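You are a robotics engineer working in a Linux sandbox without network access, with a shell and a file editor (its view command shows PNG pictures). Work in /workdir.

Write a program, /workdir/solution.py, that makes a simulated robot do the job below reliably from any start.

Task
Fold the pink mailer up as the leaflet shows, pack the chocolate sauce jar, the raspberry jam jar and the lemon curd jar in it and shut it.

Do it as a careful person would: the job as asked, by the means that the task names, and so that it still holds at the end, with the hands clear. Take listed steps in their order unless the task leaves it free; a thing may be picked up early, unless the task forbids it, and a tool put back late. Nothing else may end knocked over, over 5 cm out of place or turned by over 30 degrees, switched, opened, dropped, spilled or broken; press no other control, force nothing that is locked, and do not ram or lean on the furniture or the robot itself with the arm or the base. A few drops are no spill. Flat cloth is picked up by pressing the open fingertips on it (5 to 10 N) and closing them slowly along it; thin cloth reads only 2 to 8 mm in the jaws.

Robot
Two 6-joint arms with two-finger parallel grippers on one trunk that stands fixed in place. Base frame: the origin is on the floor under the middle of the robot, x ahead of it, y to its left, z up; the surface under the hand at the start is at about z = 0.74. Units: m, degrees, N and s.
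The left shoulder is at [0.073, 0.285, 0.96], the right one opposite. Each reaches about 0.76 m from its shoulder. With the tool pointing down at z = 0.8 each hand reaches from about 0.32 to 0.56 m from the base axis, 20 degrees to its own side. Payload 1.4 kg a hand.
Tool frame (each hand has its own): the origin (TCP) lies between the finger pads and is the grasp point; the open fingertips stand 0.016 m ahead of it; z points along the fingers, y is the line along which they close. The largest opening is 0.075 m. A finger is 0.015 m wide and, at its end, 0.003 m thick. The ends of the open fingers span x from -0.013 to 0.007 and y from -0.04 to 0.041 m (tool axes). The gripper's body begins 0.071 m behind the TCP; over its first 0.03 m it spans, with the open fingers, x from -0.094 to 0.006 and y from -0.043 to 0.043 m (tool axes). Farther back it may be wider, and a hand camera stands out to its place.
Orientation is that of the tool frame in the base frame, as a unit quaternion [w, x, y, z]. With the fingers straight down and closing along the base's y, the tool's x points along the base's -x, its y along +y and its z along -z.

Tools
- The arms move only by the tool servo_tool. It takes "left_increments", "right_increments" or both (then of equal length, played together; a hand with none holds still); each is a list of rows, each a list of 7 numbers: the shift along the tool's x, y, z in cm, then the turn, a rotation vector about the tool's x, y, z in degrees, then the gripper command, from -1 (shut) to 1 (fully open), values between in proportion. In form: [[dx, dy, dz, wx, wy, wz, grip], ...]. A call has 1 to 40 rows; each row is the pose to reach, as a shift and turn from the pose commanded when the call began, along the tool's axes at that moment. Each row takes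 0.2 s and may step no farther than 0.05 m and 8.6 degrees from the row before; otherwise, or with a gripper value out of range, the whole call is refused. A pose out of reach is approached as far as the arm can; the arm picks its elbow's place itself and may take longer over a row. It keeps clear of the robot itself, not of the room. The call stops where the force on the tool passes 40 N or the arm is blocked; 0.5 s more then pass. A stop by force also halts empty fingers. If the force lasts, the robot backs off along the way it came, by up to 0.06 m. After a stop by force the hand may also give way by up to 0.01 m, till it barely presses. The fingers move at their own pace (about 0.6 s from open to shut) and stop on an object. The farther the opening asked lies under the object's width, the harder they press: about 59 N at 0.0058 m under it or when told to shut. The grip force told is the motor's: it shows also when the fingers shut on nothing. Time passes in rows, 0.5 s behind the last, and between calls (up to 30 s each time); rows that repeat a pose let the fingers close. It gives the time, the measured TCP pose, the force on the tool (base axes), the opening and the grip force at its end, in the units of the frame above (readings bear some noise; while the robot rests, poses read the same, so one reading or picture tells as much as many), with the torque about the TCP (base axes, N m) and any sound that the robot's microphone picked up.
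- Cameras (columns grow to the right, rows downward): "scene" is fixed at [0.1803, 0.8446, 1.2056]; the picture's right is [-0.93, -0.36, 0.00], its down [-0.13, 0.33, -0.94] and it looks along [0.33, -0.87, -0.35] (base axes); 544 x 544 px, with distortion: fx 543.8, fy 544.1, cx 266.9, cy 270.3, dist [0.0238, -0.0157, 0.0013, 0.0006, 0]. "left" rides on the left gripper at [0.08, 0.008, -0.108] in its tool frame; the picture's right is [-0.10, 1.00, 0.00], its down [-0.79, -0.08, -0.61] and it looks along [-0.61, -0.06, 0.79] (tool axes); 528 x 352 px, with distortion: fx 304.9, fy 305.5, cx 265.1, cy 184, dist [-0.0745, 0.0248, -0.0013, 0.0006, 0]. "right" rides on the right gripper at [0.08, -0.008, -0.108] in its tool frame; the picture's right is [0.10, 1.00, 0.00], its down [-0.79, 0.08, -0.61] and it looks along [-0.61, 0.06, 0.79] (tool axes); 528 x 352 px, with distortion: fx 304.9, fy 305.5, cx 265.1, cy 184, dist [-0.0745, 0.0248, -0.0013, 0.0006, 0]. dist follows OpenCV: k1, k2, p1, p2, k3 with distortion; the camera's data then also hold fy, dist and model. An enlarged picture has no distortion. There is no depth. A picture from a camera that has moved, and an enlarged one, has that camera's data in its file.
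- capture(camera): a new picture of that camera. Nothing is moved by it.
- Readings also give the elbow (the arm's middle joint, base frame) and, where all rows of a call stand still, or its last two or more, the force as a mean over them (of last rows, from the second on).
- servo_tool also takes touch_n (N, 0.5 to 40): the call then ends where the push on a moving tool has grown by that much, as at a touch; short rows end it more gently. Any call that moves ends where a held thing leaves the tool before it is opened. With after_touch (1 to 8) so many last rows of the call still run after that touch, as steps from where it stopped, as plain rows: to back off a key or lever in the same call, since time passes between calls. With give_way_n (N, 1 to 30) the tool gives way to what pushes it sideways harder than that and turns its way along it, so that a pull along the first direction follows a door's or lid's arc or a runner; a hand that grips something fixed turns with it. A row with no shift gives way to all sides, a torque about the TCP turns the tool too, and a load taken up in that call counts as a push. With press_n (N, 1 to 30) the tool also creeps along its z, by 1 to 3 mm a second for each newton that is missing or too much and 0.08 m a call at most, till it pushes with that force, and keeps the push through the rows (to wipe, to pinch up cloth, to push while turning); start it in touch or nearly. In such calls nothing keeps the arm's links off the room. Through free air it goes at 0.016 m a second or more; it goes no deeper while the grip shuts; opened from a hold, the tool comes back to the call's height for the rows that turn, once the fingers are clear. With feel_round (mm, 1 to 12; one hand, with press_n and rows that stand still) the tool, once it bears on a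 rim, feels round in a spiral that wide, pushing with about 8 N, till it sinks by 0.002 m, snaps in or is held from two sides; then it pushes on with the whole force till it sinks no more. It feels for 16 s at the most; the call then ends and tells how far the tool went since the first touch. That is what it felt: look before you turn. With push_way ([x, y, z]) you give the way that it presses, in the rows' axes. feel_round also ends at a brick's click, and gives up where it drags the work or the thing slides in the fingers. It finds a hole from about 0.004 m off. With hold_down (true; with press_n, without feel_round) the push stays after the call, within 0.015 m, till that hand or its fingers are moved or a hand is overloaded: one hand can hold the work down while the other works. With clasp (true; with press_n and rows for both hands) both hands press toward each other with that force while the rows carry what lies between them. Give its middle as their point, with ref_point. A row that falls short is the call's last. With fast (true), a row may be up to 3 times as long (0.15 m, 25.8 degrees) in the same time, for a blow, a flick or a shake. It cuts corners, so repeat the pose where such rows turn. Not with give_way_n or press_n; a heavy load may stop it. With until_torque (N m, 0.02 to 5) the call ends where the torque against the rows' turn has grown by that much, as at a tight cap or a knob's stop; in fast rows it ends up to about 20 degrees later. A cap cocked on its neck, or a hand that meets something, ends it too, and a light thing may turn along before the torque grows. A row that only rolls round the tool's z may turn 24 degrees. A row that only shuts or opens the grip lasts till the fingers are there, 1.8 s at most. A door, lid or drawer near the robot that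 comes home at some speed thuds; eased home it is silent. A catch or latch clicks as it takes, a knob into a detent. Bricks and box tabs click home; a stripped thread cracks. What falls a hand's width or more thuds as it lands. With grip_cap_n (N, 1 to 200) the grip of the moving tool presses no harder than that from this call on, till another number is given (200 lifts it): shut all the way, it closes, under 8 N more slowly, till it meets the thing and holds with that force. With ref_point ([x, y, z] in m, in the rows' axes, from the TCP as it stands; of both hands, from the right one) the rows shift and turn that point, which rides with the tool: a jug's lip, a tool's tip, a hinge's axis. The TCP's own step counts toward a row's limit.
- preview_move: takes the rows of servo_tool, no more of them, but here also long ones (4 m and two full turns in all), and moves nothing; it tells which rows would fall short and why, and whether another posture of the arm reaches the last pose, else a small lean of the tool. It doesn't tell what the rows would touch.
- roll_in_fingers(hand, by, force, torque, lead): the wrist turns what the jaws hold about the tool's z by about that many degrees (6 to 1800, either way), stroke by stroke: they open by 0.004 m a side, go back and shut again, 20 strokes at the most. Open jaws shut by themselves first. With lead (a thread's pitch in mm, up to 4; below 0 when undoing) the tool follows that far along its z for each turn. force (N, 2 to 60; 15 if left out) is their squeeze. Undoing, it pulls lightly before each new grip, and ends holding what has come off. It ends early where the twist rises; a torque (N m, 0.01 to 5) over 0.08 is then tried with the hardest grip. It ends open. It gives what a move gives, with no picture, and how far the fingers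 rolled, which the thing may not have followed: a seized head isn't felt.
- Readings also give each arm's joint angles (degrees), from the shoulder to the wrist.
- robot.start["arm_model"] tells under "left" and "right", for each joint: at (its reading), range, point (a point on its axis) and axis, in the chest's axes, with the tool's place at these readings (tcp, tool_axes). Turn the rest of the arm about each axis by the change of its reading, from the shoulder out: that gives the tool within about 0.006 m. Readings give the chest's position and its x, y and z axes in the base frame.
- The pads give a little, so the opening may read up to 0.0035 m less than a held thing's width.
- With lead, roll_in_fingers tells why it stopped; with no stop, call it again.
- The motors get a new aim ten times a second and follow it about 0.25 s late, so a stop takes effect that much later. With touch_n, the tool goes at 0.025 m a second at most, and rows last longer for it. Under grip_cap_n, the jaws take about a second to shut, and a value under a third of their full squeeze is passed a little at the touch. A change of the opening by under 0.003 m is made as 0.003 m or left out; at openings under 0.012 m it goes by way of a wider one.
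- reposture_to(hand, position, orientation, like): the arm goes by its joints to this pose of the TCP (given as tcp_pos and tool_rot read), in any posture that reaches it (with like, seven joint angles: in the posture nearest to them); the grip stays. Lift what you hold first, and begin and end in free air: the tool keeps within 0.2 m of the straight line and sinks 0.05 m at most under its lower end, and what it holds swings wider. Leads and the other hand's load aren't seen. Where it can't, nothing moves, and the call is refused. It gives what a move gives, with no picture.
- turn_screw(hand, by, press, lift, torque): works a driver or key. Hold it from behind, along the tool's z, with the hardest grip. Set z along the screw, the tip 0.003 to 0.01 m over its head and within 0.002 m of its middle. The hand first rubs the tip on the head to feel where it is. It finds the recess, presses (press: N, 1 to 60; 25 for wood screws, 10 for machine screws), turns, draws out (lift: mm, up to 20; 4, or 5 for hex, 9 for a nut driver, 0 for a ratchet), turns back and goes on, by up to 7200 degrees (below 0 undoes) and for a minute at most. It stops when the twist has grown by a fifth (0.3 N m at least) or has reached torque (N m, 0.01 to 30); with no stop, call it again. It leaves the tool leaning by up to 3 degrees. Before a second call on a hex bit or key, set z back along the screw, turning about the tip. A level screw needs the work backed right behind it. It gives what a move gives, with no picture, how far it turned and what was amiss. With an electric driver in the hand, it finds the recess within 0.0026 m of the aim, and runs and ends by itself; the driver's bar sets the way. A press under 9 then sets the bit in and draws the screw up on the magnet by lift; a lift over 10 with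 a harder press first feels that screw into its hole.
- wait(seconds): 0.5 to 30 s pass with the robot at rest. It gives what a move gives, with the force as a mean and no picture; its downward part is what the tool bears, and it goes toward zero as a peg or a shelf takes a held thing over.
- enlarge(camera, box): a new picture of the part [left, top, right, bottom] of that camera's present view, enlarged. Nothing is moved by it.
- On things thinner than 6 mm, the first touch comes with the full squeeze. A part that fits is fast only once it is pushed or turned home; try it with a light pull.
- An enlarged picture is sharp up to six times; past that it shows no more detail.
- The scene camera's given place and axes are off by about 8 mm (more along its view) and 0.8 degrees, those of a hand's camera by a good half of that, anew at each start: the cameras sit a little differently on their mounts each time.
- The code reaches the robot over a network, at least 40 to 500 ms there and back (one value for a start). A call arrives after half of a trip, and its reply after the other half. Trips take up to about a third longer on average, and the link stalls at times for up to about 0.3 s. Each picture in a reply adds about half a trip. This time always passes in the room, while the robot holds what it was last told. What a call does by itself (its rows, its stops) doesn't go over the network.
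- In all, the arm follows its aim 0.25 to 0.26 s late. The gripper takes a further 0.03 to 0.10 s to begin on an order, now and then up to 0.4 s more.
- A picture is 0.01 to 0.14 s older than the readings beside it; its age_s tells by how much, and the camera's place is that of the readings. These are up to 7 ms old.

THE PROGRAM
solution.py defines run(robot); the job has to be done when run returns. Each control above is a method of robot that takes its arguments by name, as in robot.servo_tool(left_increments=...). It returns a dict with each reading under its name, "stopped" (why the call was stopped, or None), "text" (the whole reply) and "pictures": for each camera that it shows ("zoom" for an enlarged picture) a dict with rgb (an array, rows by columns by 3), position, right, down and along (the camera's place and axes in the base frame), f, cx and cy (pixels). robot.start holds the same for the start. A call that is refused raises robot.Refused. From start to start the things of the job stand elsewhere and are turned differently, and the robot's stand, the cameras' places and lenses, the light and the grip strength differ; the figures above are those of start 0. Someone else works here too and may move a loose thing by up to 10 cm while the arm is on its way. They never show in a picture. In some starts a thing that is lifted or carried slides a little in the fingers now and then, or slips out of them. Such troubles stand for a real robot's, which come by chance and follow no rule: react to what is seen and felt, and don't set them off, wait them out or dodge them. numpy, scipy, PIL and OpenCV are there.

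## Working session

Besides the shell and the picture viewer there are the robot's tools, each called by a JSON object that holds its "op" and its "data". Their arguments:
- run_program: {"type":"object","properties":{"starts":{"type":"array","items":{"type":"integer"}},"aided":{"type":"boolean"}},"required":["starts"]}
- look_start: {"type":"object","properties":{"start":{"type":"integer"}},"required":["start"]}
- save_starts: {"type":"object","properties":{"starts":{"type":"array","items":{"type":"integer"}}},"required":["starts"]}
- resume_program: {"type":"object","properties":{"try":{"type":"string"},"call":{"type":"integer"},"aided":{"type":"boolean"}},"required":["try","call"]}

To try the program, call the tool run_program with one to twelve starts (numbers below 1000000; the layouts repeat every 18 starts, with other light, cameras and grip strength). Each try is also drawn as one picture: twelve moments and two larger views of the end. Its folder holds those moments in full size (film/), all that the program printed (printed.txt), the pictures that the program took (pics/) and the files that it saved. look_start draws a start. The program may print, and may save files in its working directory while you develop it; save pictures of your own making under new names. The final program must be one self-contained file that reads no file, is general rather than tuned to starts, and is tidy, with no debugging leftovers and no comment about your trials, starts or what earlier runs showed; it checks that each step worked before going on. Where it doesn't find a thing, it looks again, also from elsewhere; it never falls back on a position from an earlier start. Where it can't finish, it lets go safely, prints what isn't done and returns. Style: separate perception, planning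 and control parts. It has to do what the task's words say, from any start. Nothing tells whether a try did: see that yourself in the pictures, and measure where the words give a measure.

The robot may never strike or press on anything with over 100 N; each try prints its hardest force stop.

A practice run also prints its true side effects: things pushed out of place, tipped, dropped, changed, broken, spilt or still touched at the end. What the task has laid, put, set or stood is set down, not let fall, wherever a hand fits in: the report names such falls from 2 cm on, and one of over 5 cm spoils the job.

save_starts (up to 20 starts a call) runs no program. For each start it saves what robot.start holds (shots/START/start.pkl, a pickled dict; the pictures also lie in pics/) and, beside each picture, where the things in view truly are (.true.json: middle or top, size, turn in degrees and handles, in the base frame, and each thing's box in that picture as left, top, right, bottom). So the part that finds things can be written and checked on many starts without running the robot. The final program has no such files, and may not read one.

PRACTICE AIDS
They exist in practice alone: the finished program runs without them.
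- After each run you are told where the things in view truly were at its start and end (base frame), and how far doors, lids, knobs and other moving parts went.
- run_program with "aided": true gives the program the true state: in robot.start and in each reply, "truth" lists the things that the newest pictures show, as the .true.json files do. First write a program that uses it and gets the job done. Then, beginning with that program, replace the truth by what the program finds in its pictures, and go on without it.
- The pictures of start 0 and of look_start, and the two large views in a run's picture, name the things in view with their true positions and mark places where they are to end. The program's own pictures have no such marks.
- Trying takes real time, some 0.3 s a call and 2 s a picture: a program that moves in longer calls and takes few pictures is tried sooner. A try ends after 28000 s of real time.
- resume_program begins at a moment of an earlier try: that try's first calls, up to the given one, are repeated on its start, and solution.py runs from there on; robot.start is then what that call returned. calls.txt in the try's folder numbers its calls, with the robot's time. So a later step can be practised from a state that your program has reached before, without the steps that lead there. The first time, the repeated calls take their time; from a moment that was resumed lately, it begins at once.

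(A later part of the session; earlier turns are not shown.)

```bash
cd /workdir; ls; ls dev w | head -100
```

```text
dev
pics
runs
shots
solution.py
start0
w
dev:
__pycache__
kin.py
last.sh
lib0.py
lib1.py
mont.py
s1_geom.py
s2_see.py
see.py

w:
a.png
cal1.py
fing.py
fing2.py
fit1.pkl
fit1.py
fric.py
g.py
leaf.png
rect.png
rect.py
rect2.py
scenes0.png
scenes1.png
stiff.py
t_cal.py
top.py
```

```bash
cd /workdir; cat dev/s1_geom.py
```

```text
"""Fold a roll-end mailer, pack three jars in it and shut it.

Lengths are in mm and angles in degrees. The mailer's frame lies on the table under the middle of its
base: X to its right, Y toward its lid, Z up. Strokes are written for the left side (side = -1) and
mirrored for the right one (side = +1).
"""
import cv2
import numpy as np
from scipy.optimize import least_squares
from scipy.spatial.transform import Rotation

# ----------------------------------------------------------------------------------------------
# Geometry
# ----------------------------------------------------------------------------------------------
UP = np.array([0., 0., 1.])
LEFT, RIGHT = -1, 1
TABLE = 740.0


def turn(vector):
    return Rotation.from_rotvec(np.array(vector, float), degrees=True).as_matrix()


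def turn_of(matrix):
    return Rotation.from_matrix(matrix).as_rotvec(degrees=True)


def frame(rotation=np.eye(3), position=(0, 0, 0)):
    pose = np.eye(4)
    pose[:3, :3], pose[:3, 3] = rotation, position
    return pose


def inverse(pose):
    return frame(pose[:3, :3].T, -pose[:3, :3].T @ pose[:3, 3])


def apply(pose, points):
    return np.asarray(points, float) @ pose[:3, :3].T + pose[:3, 3]


def nudge(pose, x):
    """The pose shifted by x[:3] and turned by x[3:6] in its own axes."""
    return pose @ frame(turn(x[3:6]), x[:3])


def difference(a, b):
    d = inverse(a) @ b
    return np.r_[d[:3, 3], turn_of(d[:3, :3])]


def between(a, b, share):
    return nudge(a, difference(a, b) * share)


def shifted(pose, shift):
    return frame(pose[:3, :3], pose[:3, 3] + shift)


def on_table(x, y, yaw):
    return frame(turn(UP * yaw), (x, y, TABLE))


def polar(angle):
    return np.array([np.cos(np.radians(angle)), np.sin(np.radians(angle))])


def norm(v):
    return np.linalg.norm(v, axis=-1)


# ----------------------------------------------------------------------------------------------
# Model of the arms
# ----------------------------------------------------------------------------------------------
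UPPER_ARM, FOREARM, ELBOW_KINK, WRIST, HAND, FINGER_OFFSET = 264.1, 252.1, np.radians(13.74), 74.0, 166.3, 44.0
JOINT_LOW = np.array([-148, -88, 2, -88, 2, -118.])
JOINT_HIGH = np.array([148, 118, 175, 88, 178, 118.])
STIFFNESS = np.radians([80, 80, 80, 10, 10, 10.])       # N m per degree of the servos
FLEX = np.array([.04, .04, .04, .9, .9, .9])             # degrees per N m that the motors do not see
OPENING = 75.0
TIP = np.array([0, 0, 16.])
FINGER = np.array([(5, 0, 16), (5, 2.4, 16), (-4, 0, 16), (-4, 2.4, 16), (5, 7, -11), (5, 22.4, -48), (5, 22.4, -71),
                   (5, 2.5, -71), (-15, 0, 4), (-45, 1.5, -27), (-94, 2.5, -57), (-94, 20, -57), (-94, 20, -71)])
FINGER_SILHOUETTE = [[(5, 59.86, -48), (5, 44.54, -11.43), (4.75, 39.88, 16), (4, 37.5, 16)],
                     [(-4, 37.5, 18.5), (-15, 36.86, 4.14), (-45, 39.04, -27)]]


def arm_base(side):
    return np.array([60.2, -300. * side, 960.])


def joints_for(side, pose):
    """Joint angles that put the tool at the pose, and the reach that is left over."""
    x, z = pose[:3, 0], pose[:3, 2]
    wrist = pose[:3, 3] - HAND * z - FINGER_OFFSET * x - arm_base(side)
    azimuth = np.arctan2(wrist[1], wrist[0])
    out = np.array([np.cos(azimuth), np.sin(azimuth), 0])
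    pitch = np.arctan2(z @ out, z[2]) % (2 * np.pi)
    a, b = wrist @ out - 20 - WRIST * np.sin(pitch), wrist[2] - WRIST * np.cos(pitch)
    bend = np.arccos(np.clip((a * a + b * b - UPPER_ARM ** 2 - FOREARM ** 2) / (2 * UPPER_ARM * FOREARM), -1, 1))
    shoulder = np.arctan2(a, b) - np.arctan2(FOREARM * np.sin(bend), UPPER_ARM + FOREARM * np.cos(bend))
    elbow = bend + ELBOW_KINK
    x0 = np.cos(pitch) * out - np.sin(pitch) * UP
    swing = np.arccos(np.clip(z[0] * out[1] - z[1] * out[0], -1, 1))
    roll = np.arctan2(np.cross(x, x0) @ z, x0 @ x)
    angles = np.degrees([-azimuth, shoulder, elbow, pitch - shoulder - elbow, swing, roll])
    return angles, UPPER_ARM + FOREARM - np.hypot(a, b)


def arm_chain(side, angles):
    """Tool pose, and a point and the direction of each joint's axis."""
    a, b, c, d, e, f = np.radians(angles)
    out, across = np.array([np.cos(a), -np.sin(a), 0]), np.array([np.sin(a), np.cos(a), 0])

    def way(pitch):
        return np.sin(pitch) * out + np.cos(pitch) * UP
    links = [arm_base(side), 20 * out, UPPER_ARM * way(b), FOREARM * way(b + c - ELBOW_KINK), WRIST * way(b + c + d), np.zeros(3)]
    points = np.cumsum(links, axis=0)
    x0, z = way(b + c + d + np.pi / 2), np.sin(e) * way(b + c + d) - np.cos(e) * across
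    x = np.cos(f) * x0 + np.sin(f) * np.cross(x0, z)
    pose = frame(np.c_[x, np.cross(z, x), z], points[5] + HAND * z + FINGER_OFFSET * x)
    return pose, points, np.array([-UP, across, across, across, -x0, -z])


def joint_torques(points, axes, at, force):
    return (axes * np.cross((at - points) / 1000, force)).sum(1)


def gravity_torques(side, angles):
    pose, p, axes = arm_chain(side, angles)
    masses = [(1.3, (p[1] + p[2]) / 2), (1.0, (p[2] + p[3]) / 2), (.45, (p[3] + p[4]) / 2),
              (.35, p[4] + 20 * pose[:3, 2]), (.65, p[4] + pose[:3, :3] @ (10, 0, 75))]
    return sum(joint_torques(p, axes, at, -9.81 * mass * UP) * (np.arange(6) <= k + 1) for k, (mass, at) in enumerate(masses))


def comfort(side, pose):
    """How far the pose keeps from the arm's limits; below 0 it is out of reach."""
    angles, slack = joints_for(side, pose)
    return min(slack / 3, (angles - JOINT_LOW).min(), (JOINT_HIGH - angles).min())


def hand_rotation(head, pitch=0, roll=0):
    """head: where the hand's camera looks, from X; pitch points the fingers that way, roll to the left of it."""
    return turn(UP * head) @ turn((roll, 0, 0)) @ turn((0, -pitch, 0)) @ np.diag([-1., 1, -1])


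def finger_tip(which, opening):
    return np.array([0, which * opening / 2, 16])


# ----------------------------------------------------------------------------------------------
# Model of the mailer
# ----------------------------------------------------------------------------------------------
CARD = 3.0


def blank_panels():
    """name -> (parent, hinge point, hinge direction, cut lines, outline), all in the flat blank."""
    def mirrored(points):
        return [(-x, y) for x, y in points]

    def flipped(points):
        return [(x, -y) for x, y in points]

    def strip(x, y0, y1):
        return [(x, y0), (x, y1), (-x, y1), (-x, y0)]
    notch = [(11 * c, -119.3 + 11 * s) for c, s in polar(np.linspace(0, 180, 7)).T]
    lip = [(100, -119.3), *notch, (-100, -119.3)]
    tuck = [(86.6, 229.3), (86.7, 262), (85, 269.6), (80.5, 276.5), (73.2, 281.5), (65.5, 283.2)]
    tuck += mirrored(tuck)[::-1]
    slot = [(93.9, 17.5), (93.9, 41.5), (99, 41.5), (99, 17.5), (93.9, 17.5)]
    slots = [slot, mirrored(slot), flipped(slot), flipped(mirrored(slot))]
    ear = [(100, -116.5), (126, -115), (151.3, -101), (151.3, -63.2), (147.7, -59.6), (100, -59.6)]
    outer = [(103.3, 56.2), (108.5, 57.6), (166.3, 57.6)]
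    top = [(166.3, 53.6), (173, 53.3)]
    inner = [(173, 53.3), (233, 50.4), (233, 40.8), (236, 38.3), (236, 20.6), (233, 18.4)]
    inner += flipped(inner)[::-1]
    wing = [(92.1, 121.7), (100.5, 122.7), (108.6, 126.1), (118.2, 132.8), (128, 142.7), (138.6, 157), (145, 167.2),
            (145, 201.8), (92.1, 221)]
    panels = {'base': (None, (0, 0), (1, 0), slots, strip(103.3, -56.5, 56.5)),
              'front': ('base', (0, -56.5), (-1, 0), [lip], [(100, -56.5), *lip, (-100, -56.5)]),
              'back': ('base', (0, 56.5), (1, 0), [], strip(100, 56.5, 119.4)),
              'lid': ('back', (0, 119.4), (1, 0), [], strip(92.1, 119.4, 229.3)),
              'tuck': ('lid', (0, 229.3), (1, 0), [tuck], tuck)}
    for side in (LEFT, RIGHT):
        sided = mirrored if side == LEFT else list
        for name, parent, x, cuts, outline in (
                ('front ear', 'front', 100, [ear], ear),
                ('back ear', 'back', 100, [flipped(ear)], flipped(ear)),
                ('outer wall', 'base', 103.3, [outer, flipped(outer)], outer + flipped(outer)[::-1]),
                ('wall top', part(side, 'outer wall'), 166.3, [top, flipped(top)], top + flipped(top)[::-1]),
                ('inner wall', part(side, 'wall top'), 173, [inner], inner),
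                ('wing', 'lid', 92.1, [wing], wing)):
            panels[part(side, name)] = (parent, (side * x, 0), (0, -side), [sided(c) for c in cuts], sided(outline))
    return panels


def part(side, name=''):
    return ('left ' if side == LEFT else 'right ') + name


PANELS = blank_panels()
NAMES = list(PANELS)
MAP_ORIGIN = np.array([250, 130])


def panel_map():
    """Half-millimetre raster of the flat blank that holds each panel's number."""
    numbers = np.full((860, 1000), -1, np.int32)
    shapes = [(PANELS[name][4], k) for k, name in enumerate(NAMES)] + [(slot, -1) for slot in PANELS['base'][3]]
    for outline, number in shapes:
        cv2.fillPoly(numbers, [np.round((np.array(outline) + MAP_ORIGIN) * 2).astype(np.int32)], number)
    return numbers


PANEL_MAP = panel_map()


def panel_at(xy):
    cell = np.clip(np.round((xy + MAP_ORIGIN) * 2).astype(int), 0, np.array(PANEL_MAP.shape[::-1]) - 1)
    return PANEL_MAP[cell[..., 1], cell[..., 0]]


def rim_samples():
    """Points along all cut edges: panel number, place, direction of the edge, outward direction."""
    rows = []
    for number, name in enumerate(NAMES):
        for cut in PANELS[name][3]:
            for a, b in zip(np.array(cut[:-1], float), np.array(cut[1:], float)):
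                length = norm(b - a)
                along = (b - a) / length
                out = np.array([along[1], -along[0]])
                if panel_at((a + b) / 2 + 1.2 * out) == number:
                    out = -out
                count = round(length / 3) if length > 4 else 0
                rows += [(number, *(a + (b - a) * (k + .5) / count), 0, *along, 0, *out, 0) for k in range(count)]
    rows = np.array(rows)
    return rows[:, 0].astype(int), rows[:, 1:4], rows[:, 4:7], rows[:, 7:10]


def face_samples(step):
    grid = np.stack(np.meshgrid(np.arange(-240, 241, step), np.arange(-115, 290, step), [0.]), -1).reshape(-1, 3)
    numbers = panel_at(grid[:, :2])
    return numbers[numbers >= 0], grid[numbers >= 0]


RIM_PANEL, RIM_POINT, RIM_ALONG, RIM_OUT = rim_samples()
FACE_PANEL, FACE_POINT = face_samples(12)


def panel_frames(angles):
    """For each panel, the pose that takes it from the flat blank to its place in the mailer's frame."""
    frames = {'base': frame(position=UP * CARD / 2)}
    for name in NAMES[1:]:
        parent, point, axis = PANELS[name][:3]
        rotation, point = turn(np.array([*axis, 0.]) * angles.get(name, 0.)), np.array([*point, 0.])
        frames[name] = frames[parent] @ frame(rotation, point - rotation @ point)
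    return np.array([frames[name] for name in NAMES])


def placed(frames, numbers, points):
    return np.einsum('nij,nj->ni', frames[numbers, :3, :3], points) + frames[numbers, :3, 3]


def in_sight(frames, eye, points, numbers):
    """Which points are not hidden from the eye by a panel other than their own."""
    eyes = np.einsum('pji,pj->pi', frames[:, :3, :3], eye - frames[:, :3, 3])[:, None]
    local = np.einsum('pji,pnj->pni', frames[:, :3, :3], points[None] - frames[:, None, :3, 3])
    crosses = local[..., 2] * eyes[..., 2] < 0
    share = eyes[..., 2] / np.where(crosses, eyes[..., 2] - local[..., 2], 1)
    hit = panel_at(eyes[..., :2] + (local[..., :2] - eyes[..., :2]) * share[..., None])
    each = np.arange(len(frames))[:, None]
    return ~(crosses & (hit == each) & (each != numbers)).any(0)


class Mailer:
    """What is believed about the mailer: where it lies and how far each crease is folded."""

    def __init__(self, place, angles=()):
        self.place = np.array(place, float)
        self.angles = dict(dict.fromkeys(NAMES[1:], 0.), **dict(angles))

    @property
    def pose(self):
        return on_table(*self.place)

    def but(self, angles):
        return Mailer(self.place, {**self.angles, **angles})

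    def point(self, name, flat):
        """Where a point of a panel is in the mailer's frame."""
        return apply(panel_frames(self.angles)[NAMES.index(name)], flat)

    def hand(self, side, point, head, pitch=0, roll=0, at=TIP):
        """Tool pose that puts the tool's point `at` on a point, all as written for the left side."""
        if side == RIGHT:
            point, head, roll, at = np.multiply(point, (-1, 1, 1)), 180 - head, -roll, np.multiply(at, (1, -1, 1))
        rotation = hand_rotation(head, pitch, roll)
        return self.pose @ frame(rotation, point - rotation @ at)

    def vector(self, side, vector):
        return self.pose[:3, :3] @ np.multiply(vector, (-side, 1, 1))

    def local(self, side, point):
        return apply(inverse(self.pose), point) * (-side, 1, 1)
```

```bash
cd /workdir; cat dev/s2_see.py
```

```text
from s1_geom import *

# ----------------------------------------------------------------------------------------------
# Perception
# ----------------------------------------------------------------------------------------------


def ramp(value, low, high):
    return np.clip((value - low) / (high - low), 0, 1)


def sample(image, pixels):
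    grid = np.atleast_3d(pixels.astype(np.float32)) if pixels.ndim == 3 else pixels.astype(np.float32)[None]
    values = cv2.remap(image, grid[..., 0], grid[..., 1], cv2.INTER_LINEAR, borderValue=0)
    return values if pixels.ndim == 3 else values[0]


def camera_pose(picture):
    axes = Rotation.from_matrix(np.c_[picture['right'], picture['down'], picture['along']]).as_matrix()
    return frame(axes, np.array(picture['position']) * 1000)


class View:
    """A hand camera's picture, prepared for finding things in it."""

    def __init__(self, picture, camera, mount, opening):
        self.rgb, self.camera = picture['rgb'], camera
        self.focal = np.array([picture['f'], picture.get('fy', picture['f'])])
        self.centre = np.array([picture['cx'], picture['cy']])
        self.distortion = np.array(picture.get('dist', np.zeros(5)), float)
        self.smooth = image = cv2.GaussianBlur(self.rgb.astype(np.float32), (0, 0), .8) + 4
        self.red, self.blue = np.log(image[..., 0] / image[..., 1]), np.log(image[..., 2] / image[..., 1])
        self.pink = (ramp(np.minimum(self.red + 1.5 * self.blue, 2 * self.red), .02, .14) * ramp(self.red, 1.15, .95)
                     * ramp(image[..., 0], 45, 70))
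        self.slope = cv2.Sobel(image, cv2.CV_32F, 1, 0) / 8, cv2.Sobel(image, cv2.CV_32F, 0, 1) / 8
        self.light = image.mean(2)
        self.clear = np.ones(self.pink.shape, np.float32)
        bar = [(x, y, z) for x in (6, -94) for y in (-62, 62) for z in (-62, -75)]
        for solid in [(FINGER + (0, opening / 2, 0)) * (1, which, 1) for which in (1, -1)] + [bar]:
            self.hide(apply(inverse(mount), solid))

    def hide(self, corners):
        """Leave out what a convex solid, given in the camera's frame, covers."""
        hull = cv2.convexHull(self.project(corners).astype(np.int32))
        cv2.fillConvexPoly(self.clear, hull, 0)
        cv2.polylines(self.clear, [hull], True, 0, 13)

    def project(self, points):
        x, y = np.moveaxis(points[..., :2] / np.maximum(points[..., 2:], 5), -1, 0)
        k1, k2, p1, p2, k3 = self.distortion
        r = np.minimum(x * x + y * y, 2)
        return np.stack([x * k + 2 * p1 * x * y + p2 * (r + 2 * x * x),
                         y * k + p1 * (r + 2 * y * y) + 2 * p2 * x * y], -1) * self.focal + self.centre

    def pixels(self, points):
        return self.project(apply(inverse(self.camera), points))

    def card_edges(self, pixels, normals, reach):
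        """Along each normal: offsets, and how much each looks like an edge with pink card behind it."""
        steps = np.arange(-reach - 3., reach + 4)
        at = pixels[:, None] + steps[None, :, None] * normals[:, None]
        gx, gy = (sample(slope, at) for slope in self.slope)
        nx, ny = normals[:, None, None, 0], normals[:, None, None, 1]
        across, along, pink = norm(gx * nx + gy * ny), norm(gx * ny - gy * nx), sample(self.pink, at)
        before, here, after = across[:, 2:-4], across[:, 3:-3], across[:, 4:-2]
        contrast = np.maximum(here - 1.5 * along[:, 3:-3], 0) / (sample(self.light, at)[:, 3:-3] + 25)
        weight = ((here >= before) * (here > after) * pink[:, :-6] * (1 - .4 * pink[:, 5:-1])
                  * contrast ** 2 / (contrast ** 2 + .04 ** 2) * sample(self.clear, at)[:, 3:-3])
        return steps[3:-3] + np.clip((after - before) / (4 * here - 2 * before - 2 * after + 1e-6), -.5, .5), weight


class Rim:
    """The part of the card's cut edges that a camera (posed in the mailer's frame) should see."""

    def __init__(self, view, camera, angles):
        frames, eye, to_camera = panel_frames(angles), camera[:3, 3], inverse(camera)
        facing = np.sign(((eye - frames[:, :3, 3]) * frames[:, :3, 2]).sum(1))
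        flat = RIM_POINT + np.outer(facing[RIM_PANEL], UP * CARD / 2)
        points = placed(frames, RIM_PANEL, flat)
        pixels = view.project(apply(to_camera, points))
        along, out = (view.project(apply(to_camera, placed(frames, RIM_PANEL, flat + d))) - pixels for d in (RIM_ALONG, RIM_OUT))
        length = norm(along) + 1e-9
        normals = along[:, ::-1] * (1, -1) / length[:, None]
        outward = (normals * out).sum(1)
        keep = (apply(to_camera, points)[:, 2] > 40) & (np.abs(outward) > .12) & (sample(view.clear, pixels) > .99)
        keep[keep] = in_sight(frames, eye, points[keep], RIM_PANEL[keep])
        self.view, self.panel, self.flat, self.pixels = view, RIM_PANEL[keep], flat[keep], pixels[keep]
        self.normals, self.length = (normals * np.sign(outward)[:, None])[keep], np.minimum(length, 1.5)[keep]

    def matches(self, sigma):
        """Offsets of nearby picture edges from each rim point, and their weights."""
        if not len(self.panel):
            return np.zeros((0, 1)), np.zeros((0, 1))
        offsets, weights = self.view.card_edges(self.pixels, self.normals, int(2.5 * sigma + 1))
        return offsets, weights * np.exp(-.5 * (offsets / sigma) ** 2)

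    def support(self, sigma=1.5):
        return self.matches(sigma)[1].max(1)

    def agreement(self, names=NAMES):
        """Share of the named panels' visible rim that lies on a picture edge."""
        weight = self.length * np.isin(self.panel, [NAMES.index(name) for name in names])
        return (weight * ramp(self.support(), .1, .3)).sum() / (weight.sum() + 5)

    def motion(self, camera, frames):
        moved = self.view.project(apply(inverse(camera), placed(frames, self.panel, self.flat)))
        return ((moved - self.pixels) * self.normals).sum(1)


def align(views, model, spread, sigmas=(7, 5, 3.5, 2.5, 1.7, 1.2, 1, 1)):
    """Fit x, of prior 0 +- spread, so that model(x) = (cameras, angles) lays the rim on the pictures' edges."""
    x, prior = np.zeros(len(spread)), np.diag(1 / np.square(spread, dtype=float))
    for sigma in sigmas:
        information, pull = prior.copy(), -prior @ x
        cameras, angles = model(x)
        varied = [(c, panel_frames(a)) for c, a in map(model, x + .05 * np.eye(len(x)))]
        for k, view in enumerate(views):
            rim = Rim(view, cameras[k], angles)
            offsets, weights = rim.matches(sigma)
            total = weights.sum(1)
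            weight = rim.length * total / (total + .25) / (2 * sigma) ** 2
            slope = np.array([rim.motion(c[k], frames) / .05 for c, frames in varied])
            information += (slope * weight) @ slope.T
            pull += slope @ (weight * (weights * offsets).sum(1) / (total + 1e-9))
        x += np.linalg.solve(information, pull)
    return x, information


def locate_camera(view, mailer):
    """Pose of a camera in the mailer's frame from one picture of it, when its reading is degrees off."""
    camera = inverse(mailer.pose) @ view.camera
    rim = Rim(view, camera, mailer.angles)
    if len(rim.panel) < 60:
        return None
    weights = view.card_edges(rim.pixels, rim.normals, 70)[1].astype(np.float32)
    weights = cv2.blur(cv2.dilate(weights, np.ones((1, 5))), (5, 1)) * rim.length[:, None]
    slope = np.array([rim.motion(nudge(camera, np.r_[0, 0, 0, e * .1]), panel_frames(mailer.angles)) / .1 for e in np.eye(3)])
    wide = np.arange(-9, 9.1, .5)
    turns = np.stack(np.meshgrid(wide, wide, np.arange(-7.5, 7.6, 1.5)), -1).reshape(-1, 3)
    columns = np.clip(np.round(turns @ slope).astype(int) + 70, 0, 140)
    camera = nudge(camera, np.r_[0, 0, 0, turns[weights[np.arange(len(weights)), columns].sum(1).argmax()]])
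    x, information = align([view], lambda x: ([nudge(camera, x)], mailer.angles), [20, 20, 20, 5, 5, 5], (7, 7, 5, 5, 3.5, 2.5, 1.7, 1.2, 1, 1))
    camera = nudge(camera, x)
    return (camera, information) if Rim(view, camera, mailer.angles).agreement() > .7 else None


def search_mailer(views, angles, centre, span):
    """Coarse search for the place (x, y, yaw) at which the card's shape covers the pink in the pictures."""
    frames = panel_frames(angles)
    inside = placed(frames, FACE_PANEL[::3], FACE_POINT[::3])
    halo = RIM_POINT[::6] + 14 * RIM_OUT[::6]
    free = panel_at(halo[:, :2]) < 0
    halo = placed(frames, RIM_PANEL[::6][free], halo[free])
    halo = halo[halo[:, 2] < 8]
    points, signs = np.r_[inside, halo], np.r_[np.ones(len(inside)), -np.ones(len(halo))]
    evidence = [cv2.blur(view.clear * (2 * view.pink - 1), (5, 5)) for view in views]
    best, span = np.array(centre, float), np.array(span, float)
    for step in (np.array([16, 16, 7.]), np.array([5, 5, 2.])):
        xs, ys, yaws = (c + np.arange(-(s // d), s // d + 1) * d for c, s, d in zip(best, span, step))
        shifts = np.stack(np.meshgrid(xs, ys, [0.]), -1).reshape(-1, 1, 3)
        found = []
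        for yaw in yaws:
            world = apply(on_table(0, 0, yaw), points) + shifts
            score = sum(sample(e, view.pixels(world)) for e, view in zip(evidence, views)) @ signs
            found.append((score.max(), *shifts[score.argmax(), 0, :2], yaw))
        best, span = np.array(max(found)[1:]), step * 1.3
    return best


def fit_mailer(views, mailer, loose=(), spread=(12, 12, 5)):
    """The mailer with its place, and the creases in `loose` (name -> degrees of doubt), fitted to the views."""
    loose = dict(loose)
    n = 3 + len(loose)

    def believed(x):
        return Mailer(mailer.place + x[:3], {**mailer.angles, **{name: mailer.angles[name] + d for name, d in zip(loose, x[3:n])}})

    def model(x):
        m = believed(x)
        return [inverse(m.pose) @ nudge(view.camera, x[n + 6 * k:]) for k, view in enumerate(views)], m.angles
    x, _ = align(views, model, [*spread, *loose.values(), *[1, 1, 1, .25, .25, .25] * len(views)])
    return believed(x), [Rim(view, camera, believed(x).angles) for view, camera in zip(views, model(x)[0])]


def scan_crease(views, mailer, names, candidates):
    """The angle, of the candidates, at which the named creases best explain the pictures."""
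    def score(angle):
        angles = mailer.but(dict.fromkeys(names, angle)).angles
        rims = [Rim(view, inverse(mailer.pose) @ view.camera, angles) for view in views]
        return sum(((rim.support(2.5) - .2) * rim.length).sum() for rim in rims)
    return max(candidates, key=score)


def fit_mount(views, mount):
    """How a camera sits off its nominal mount, from the silhouette of the open fingers; with its information."""
    image = cv2.GaussianBlur(np.mean([view.rgb[..., 0] for view in views], 0).astype(np.float32), (0, 0), .7)
    points, ways, hands = [], [], []
    for which in (1, -1):
        for line in FINGER_SILHOUETTE:
            for a, b in zip(np.array(line[:-1]) * (1, which, 1), np.array(line[1:]) * (1, which, 1)):
                for share in np.linspace(.2, .85, int(np.clip(norm(b - a) / 3, 3, 10))):
                    points.append(a + (b - a) * share), ways.append((b - a) / norm(b - a)), hands.append(which)
    points, ways = np.array(points), np.array(ways)

    def pixels(x, points=points):
        return views[0].project(apply(inverse(nudge(mount, x)), points))
    x, prior = np.zeros(6), np.diag(1 / np.square([3, 3, 5.5, .45, .45, .45]))
    along = pixels(x, points + ways) - pixels(x)
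    normals = along[:, ::-1] * (-1, 1) * (np.array(hands) / norm(along))[:, None]

    def contrast(x):
        return np.clip(sample(image, pixels(x) + 3 * normals) - sample(image, pixels(x) - 3 * normals), -60, 60).sum()
    x = max((np.array([a, b, c, 0, 0, 0.]) for a in range(-11, 12) for b in range(-11, 12) for c in (-10, 0, 10)), key=contrast)
    for reach in (7, 6, 5, 4, 3, 3, 2, 2):
        steps = np.arange(-reach, reach + .01, .25)
        at = pixels(x)[:, None] + steps[None, :, None] * normals[:, None]
        rise = np.maximum(sample(image, at + .5 * normals[:, None]) - sample(image, at - .5 * normals[:, None]), 0)
        offset = (rise ** 2 * steps).sum(1) / ((rise ** 2).sum(1) + 1e-6)
        weight = 2 * (rise.max(1) > 6) / (1 + (3 * offset / reach) ** 2)
        slope = np.array([((pixels(x + .01 * e) - pixels(x)) * normals).sum(1) / .01 for e in np.eye(6)])
        information = prior + (slope * weight) @ slope.T
        x = x + np.linalg.solve(information, slope @ (weight * offset) - prior @ x)
    return x, information


def whitener(information, floor):
    return np.linalg.cholesky(np.linalg.inv(np.linalg.inv(information) + np.diag(np.square(floor)))).T


def solve_calibration(sightings, mounts, mount_fits, mailer):
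    """Joint offsets and camera mounts of both arms, and the place of the blank that they looked at.

    A sighting is (side, joint angles, camera pose in the mailer's frame, its information).
    """
    weights = [whitener(s[3], [.7, .7, .7, .15, .15, .15]) for s in sightings]
    mount_weights = {side: whitener(fit[1], [.5, .5, .5, .05, .05, .05]) for side, fit in mount_fits.items()}

    def unpack(x):
        return x[:3], {LEFT: x[3:9], RIGHT: x[9:15]}, {LEFT: x[15:21], RIGHT: x[21:27]}

    def errors(x):
        shift, offsets, tilts = unpack(x)
        to_mailer = inverse(on_table(*(mailer.place + shift)))
        return [weight @ difference(camera, to_mailer @ nudge(arm_chain(side, angles + offsets[side])[0] @ mounts[side], tilts[side]))
                for (side, angles, camera, _), weight in zip(sightings, weights)]

    def residuals(x):
        tilts = unpack(x)[2]
        return np.concatenate([*errors(x), x[3:15] / 1.6, *(mount_weights[s] @ (tilts[s] - mount_fits[s][0]) for s in tilts)])
    x = least_squares(residuals, np.r_[np.zeros(15), mount_fits[LEFT][0], mount_fits[RIGHT][0]], max_nfev=6).x
    shift, offsets, tilts = unpack(x)
    return offsets, {side: nudge(mounts[side], tilts[side]) for side in tilts}, Mailer(mailer.place + shift), norm(np.array(errors(x)))
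```

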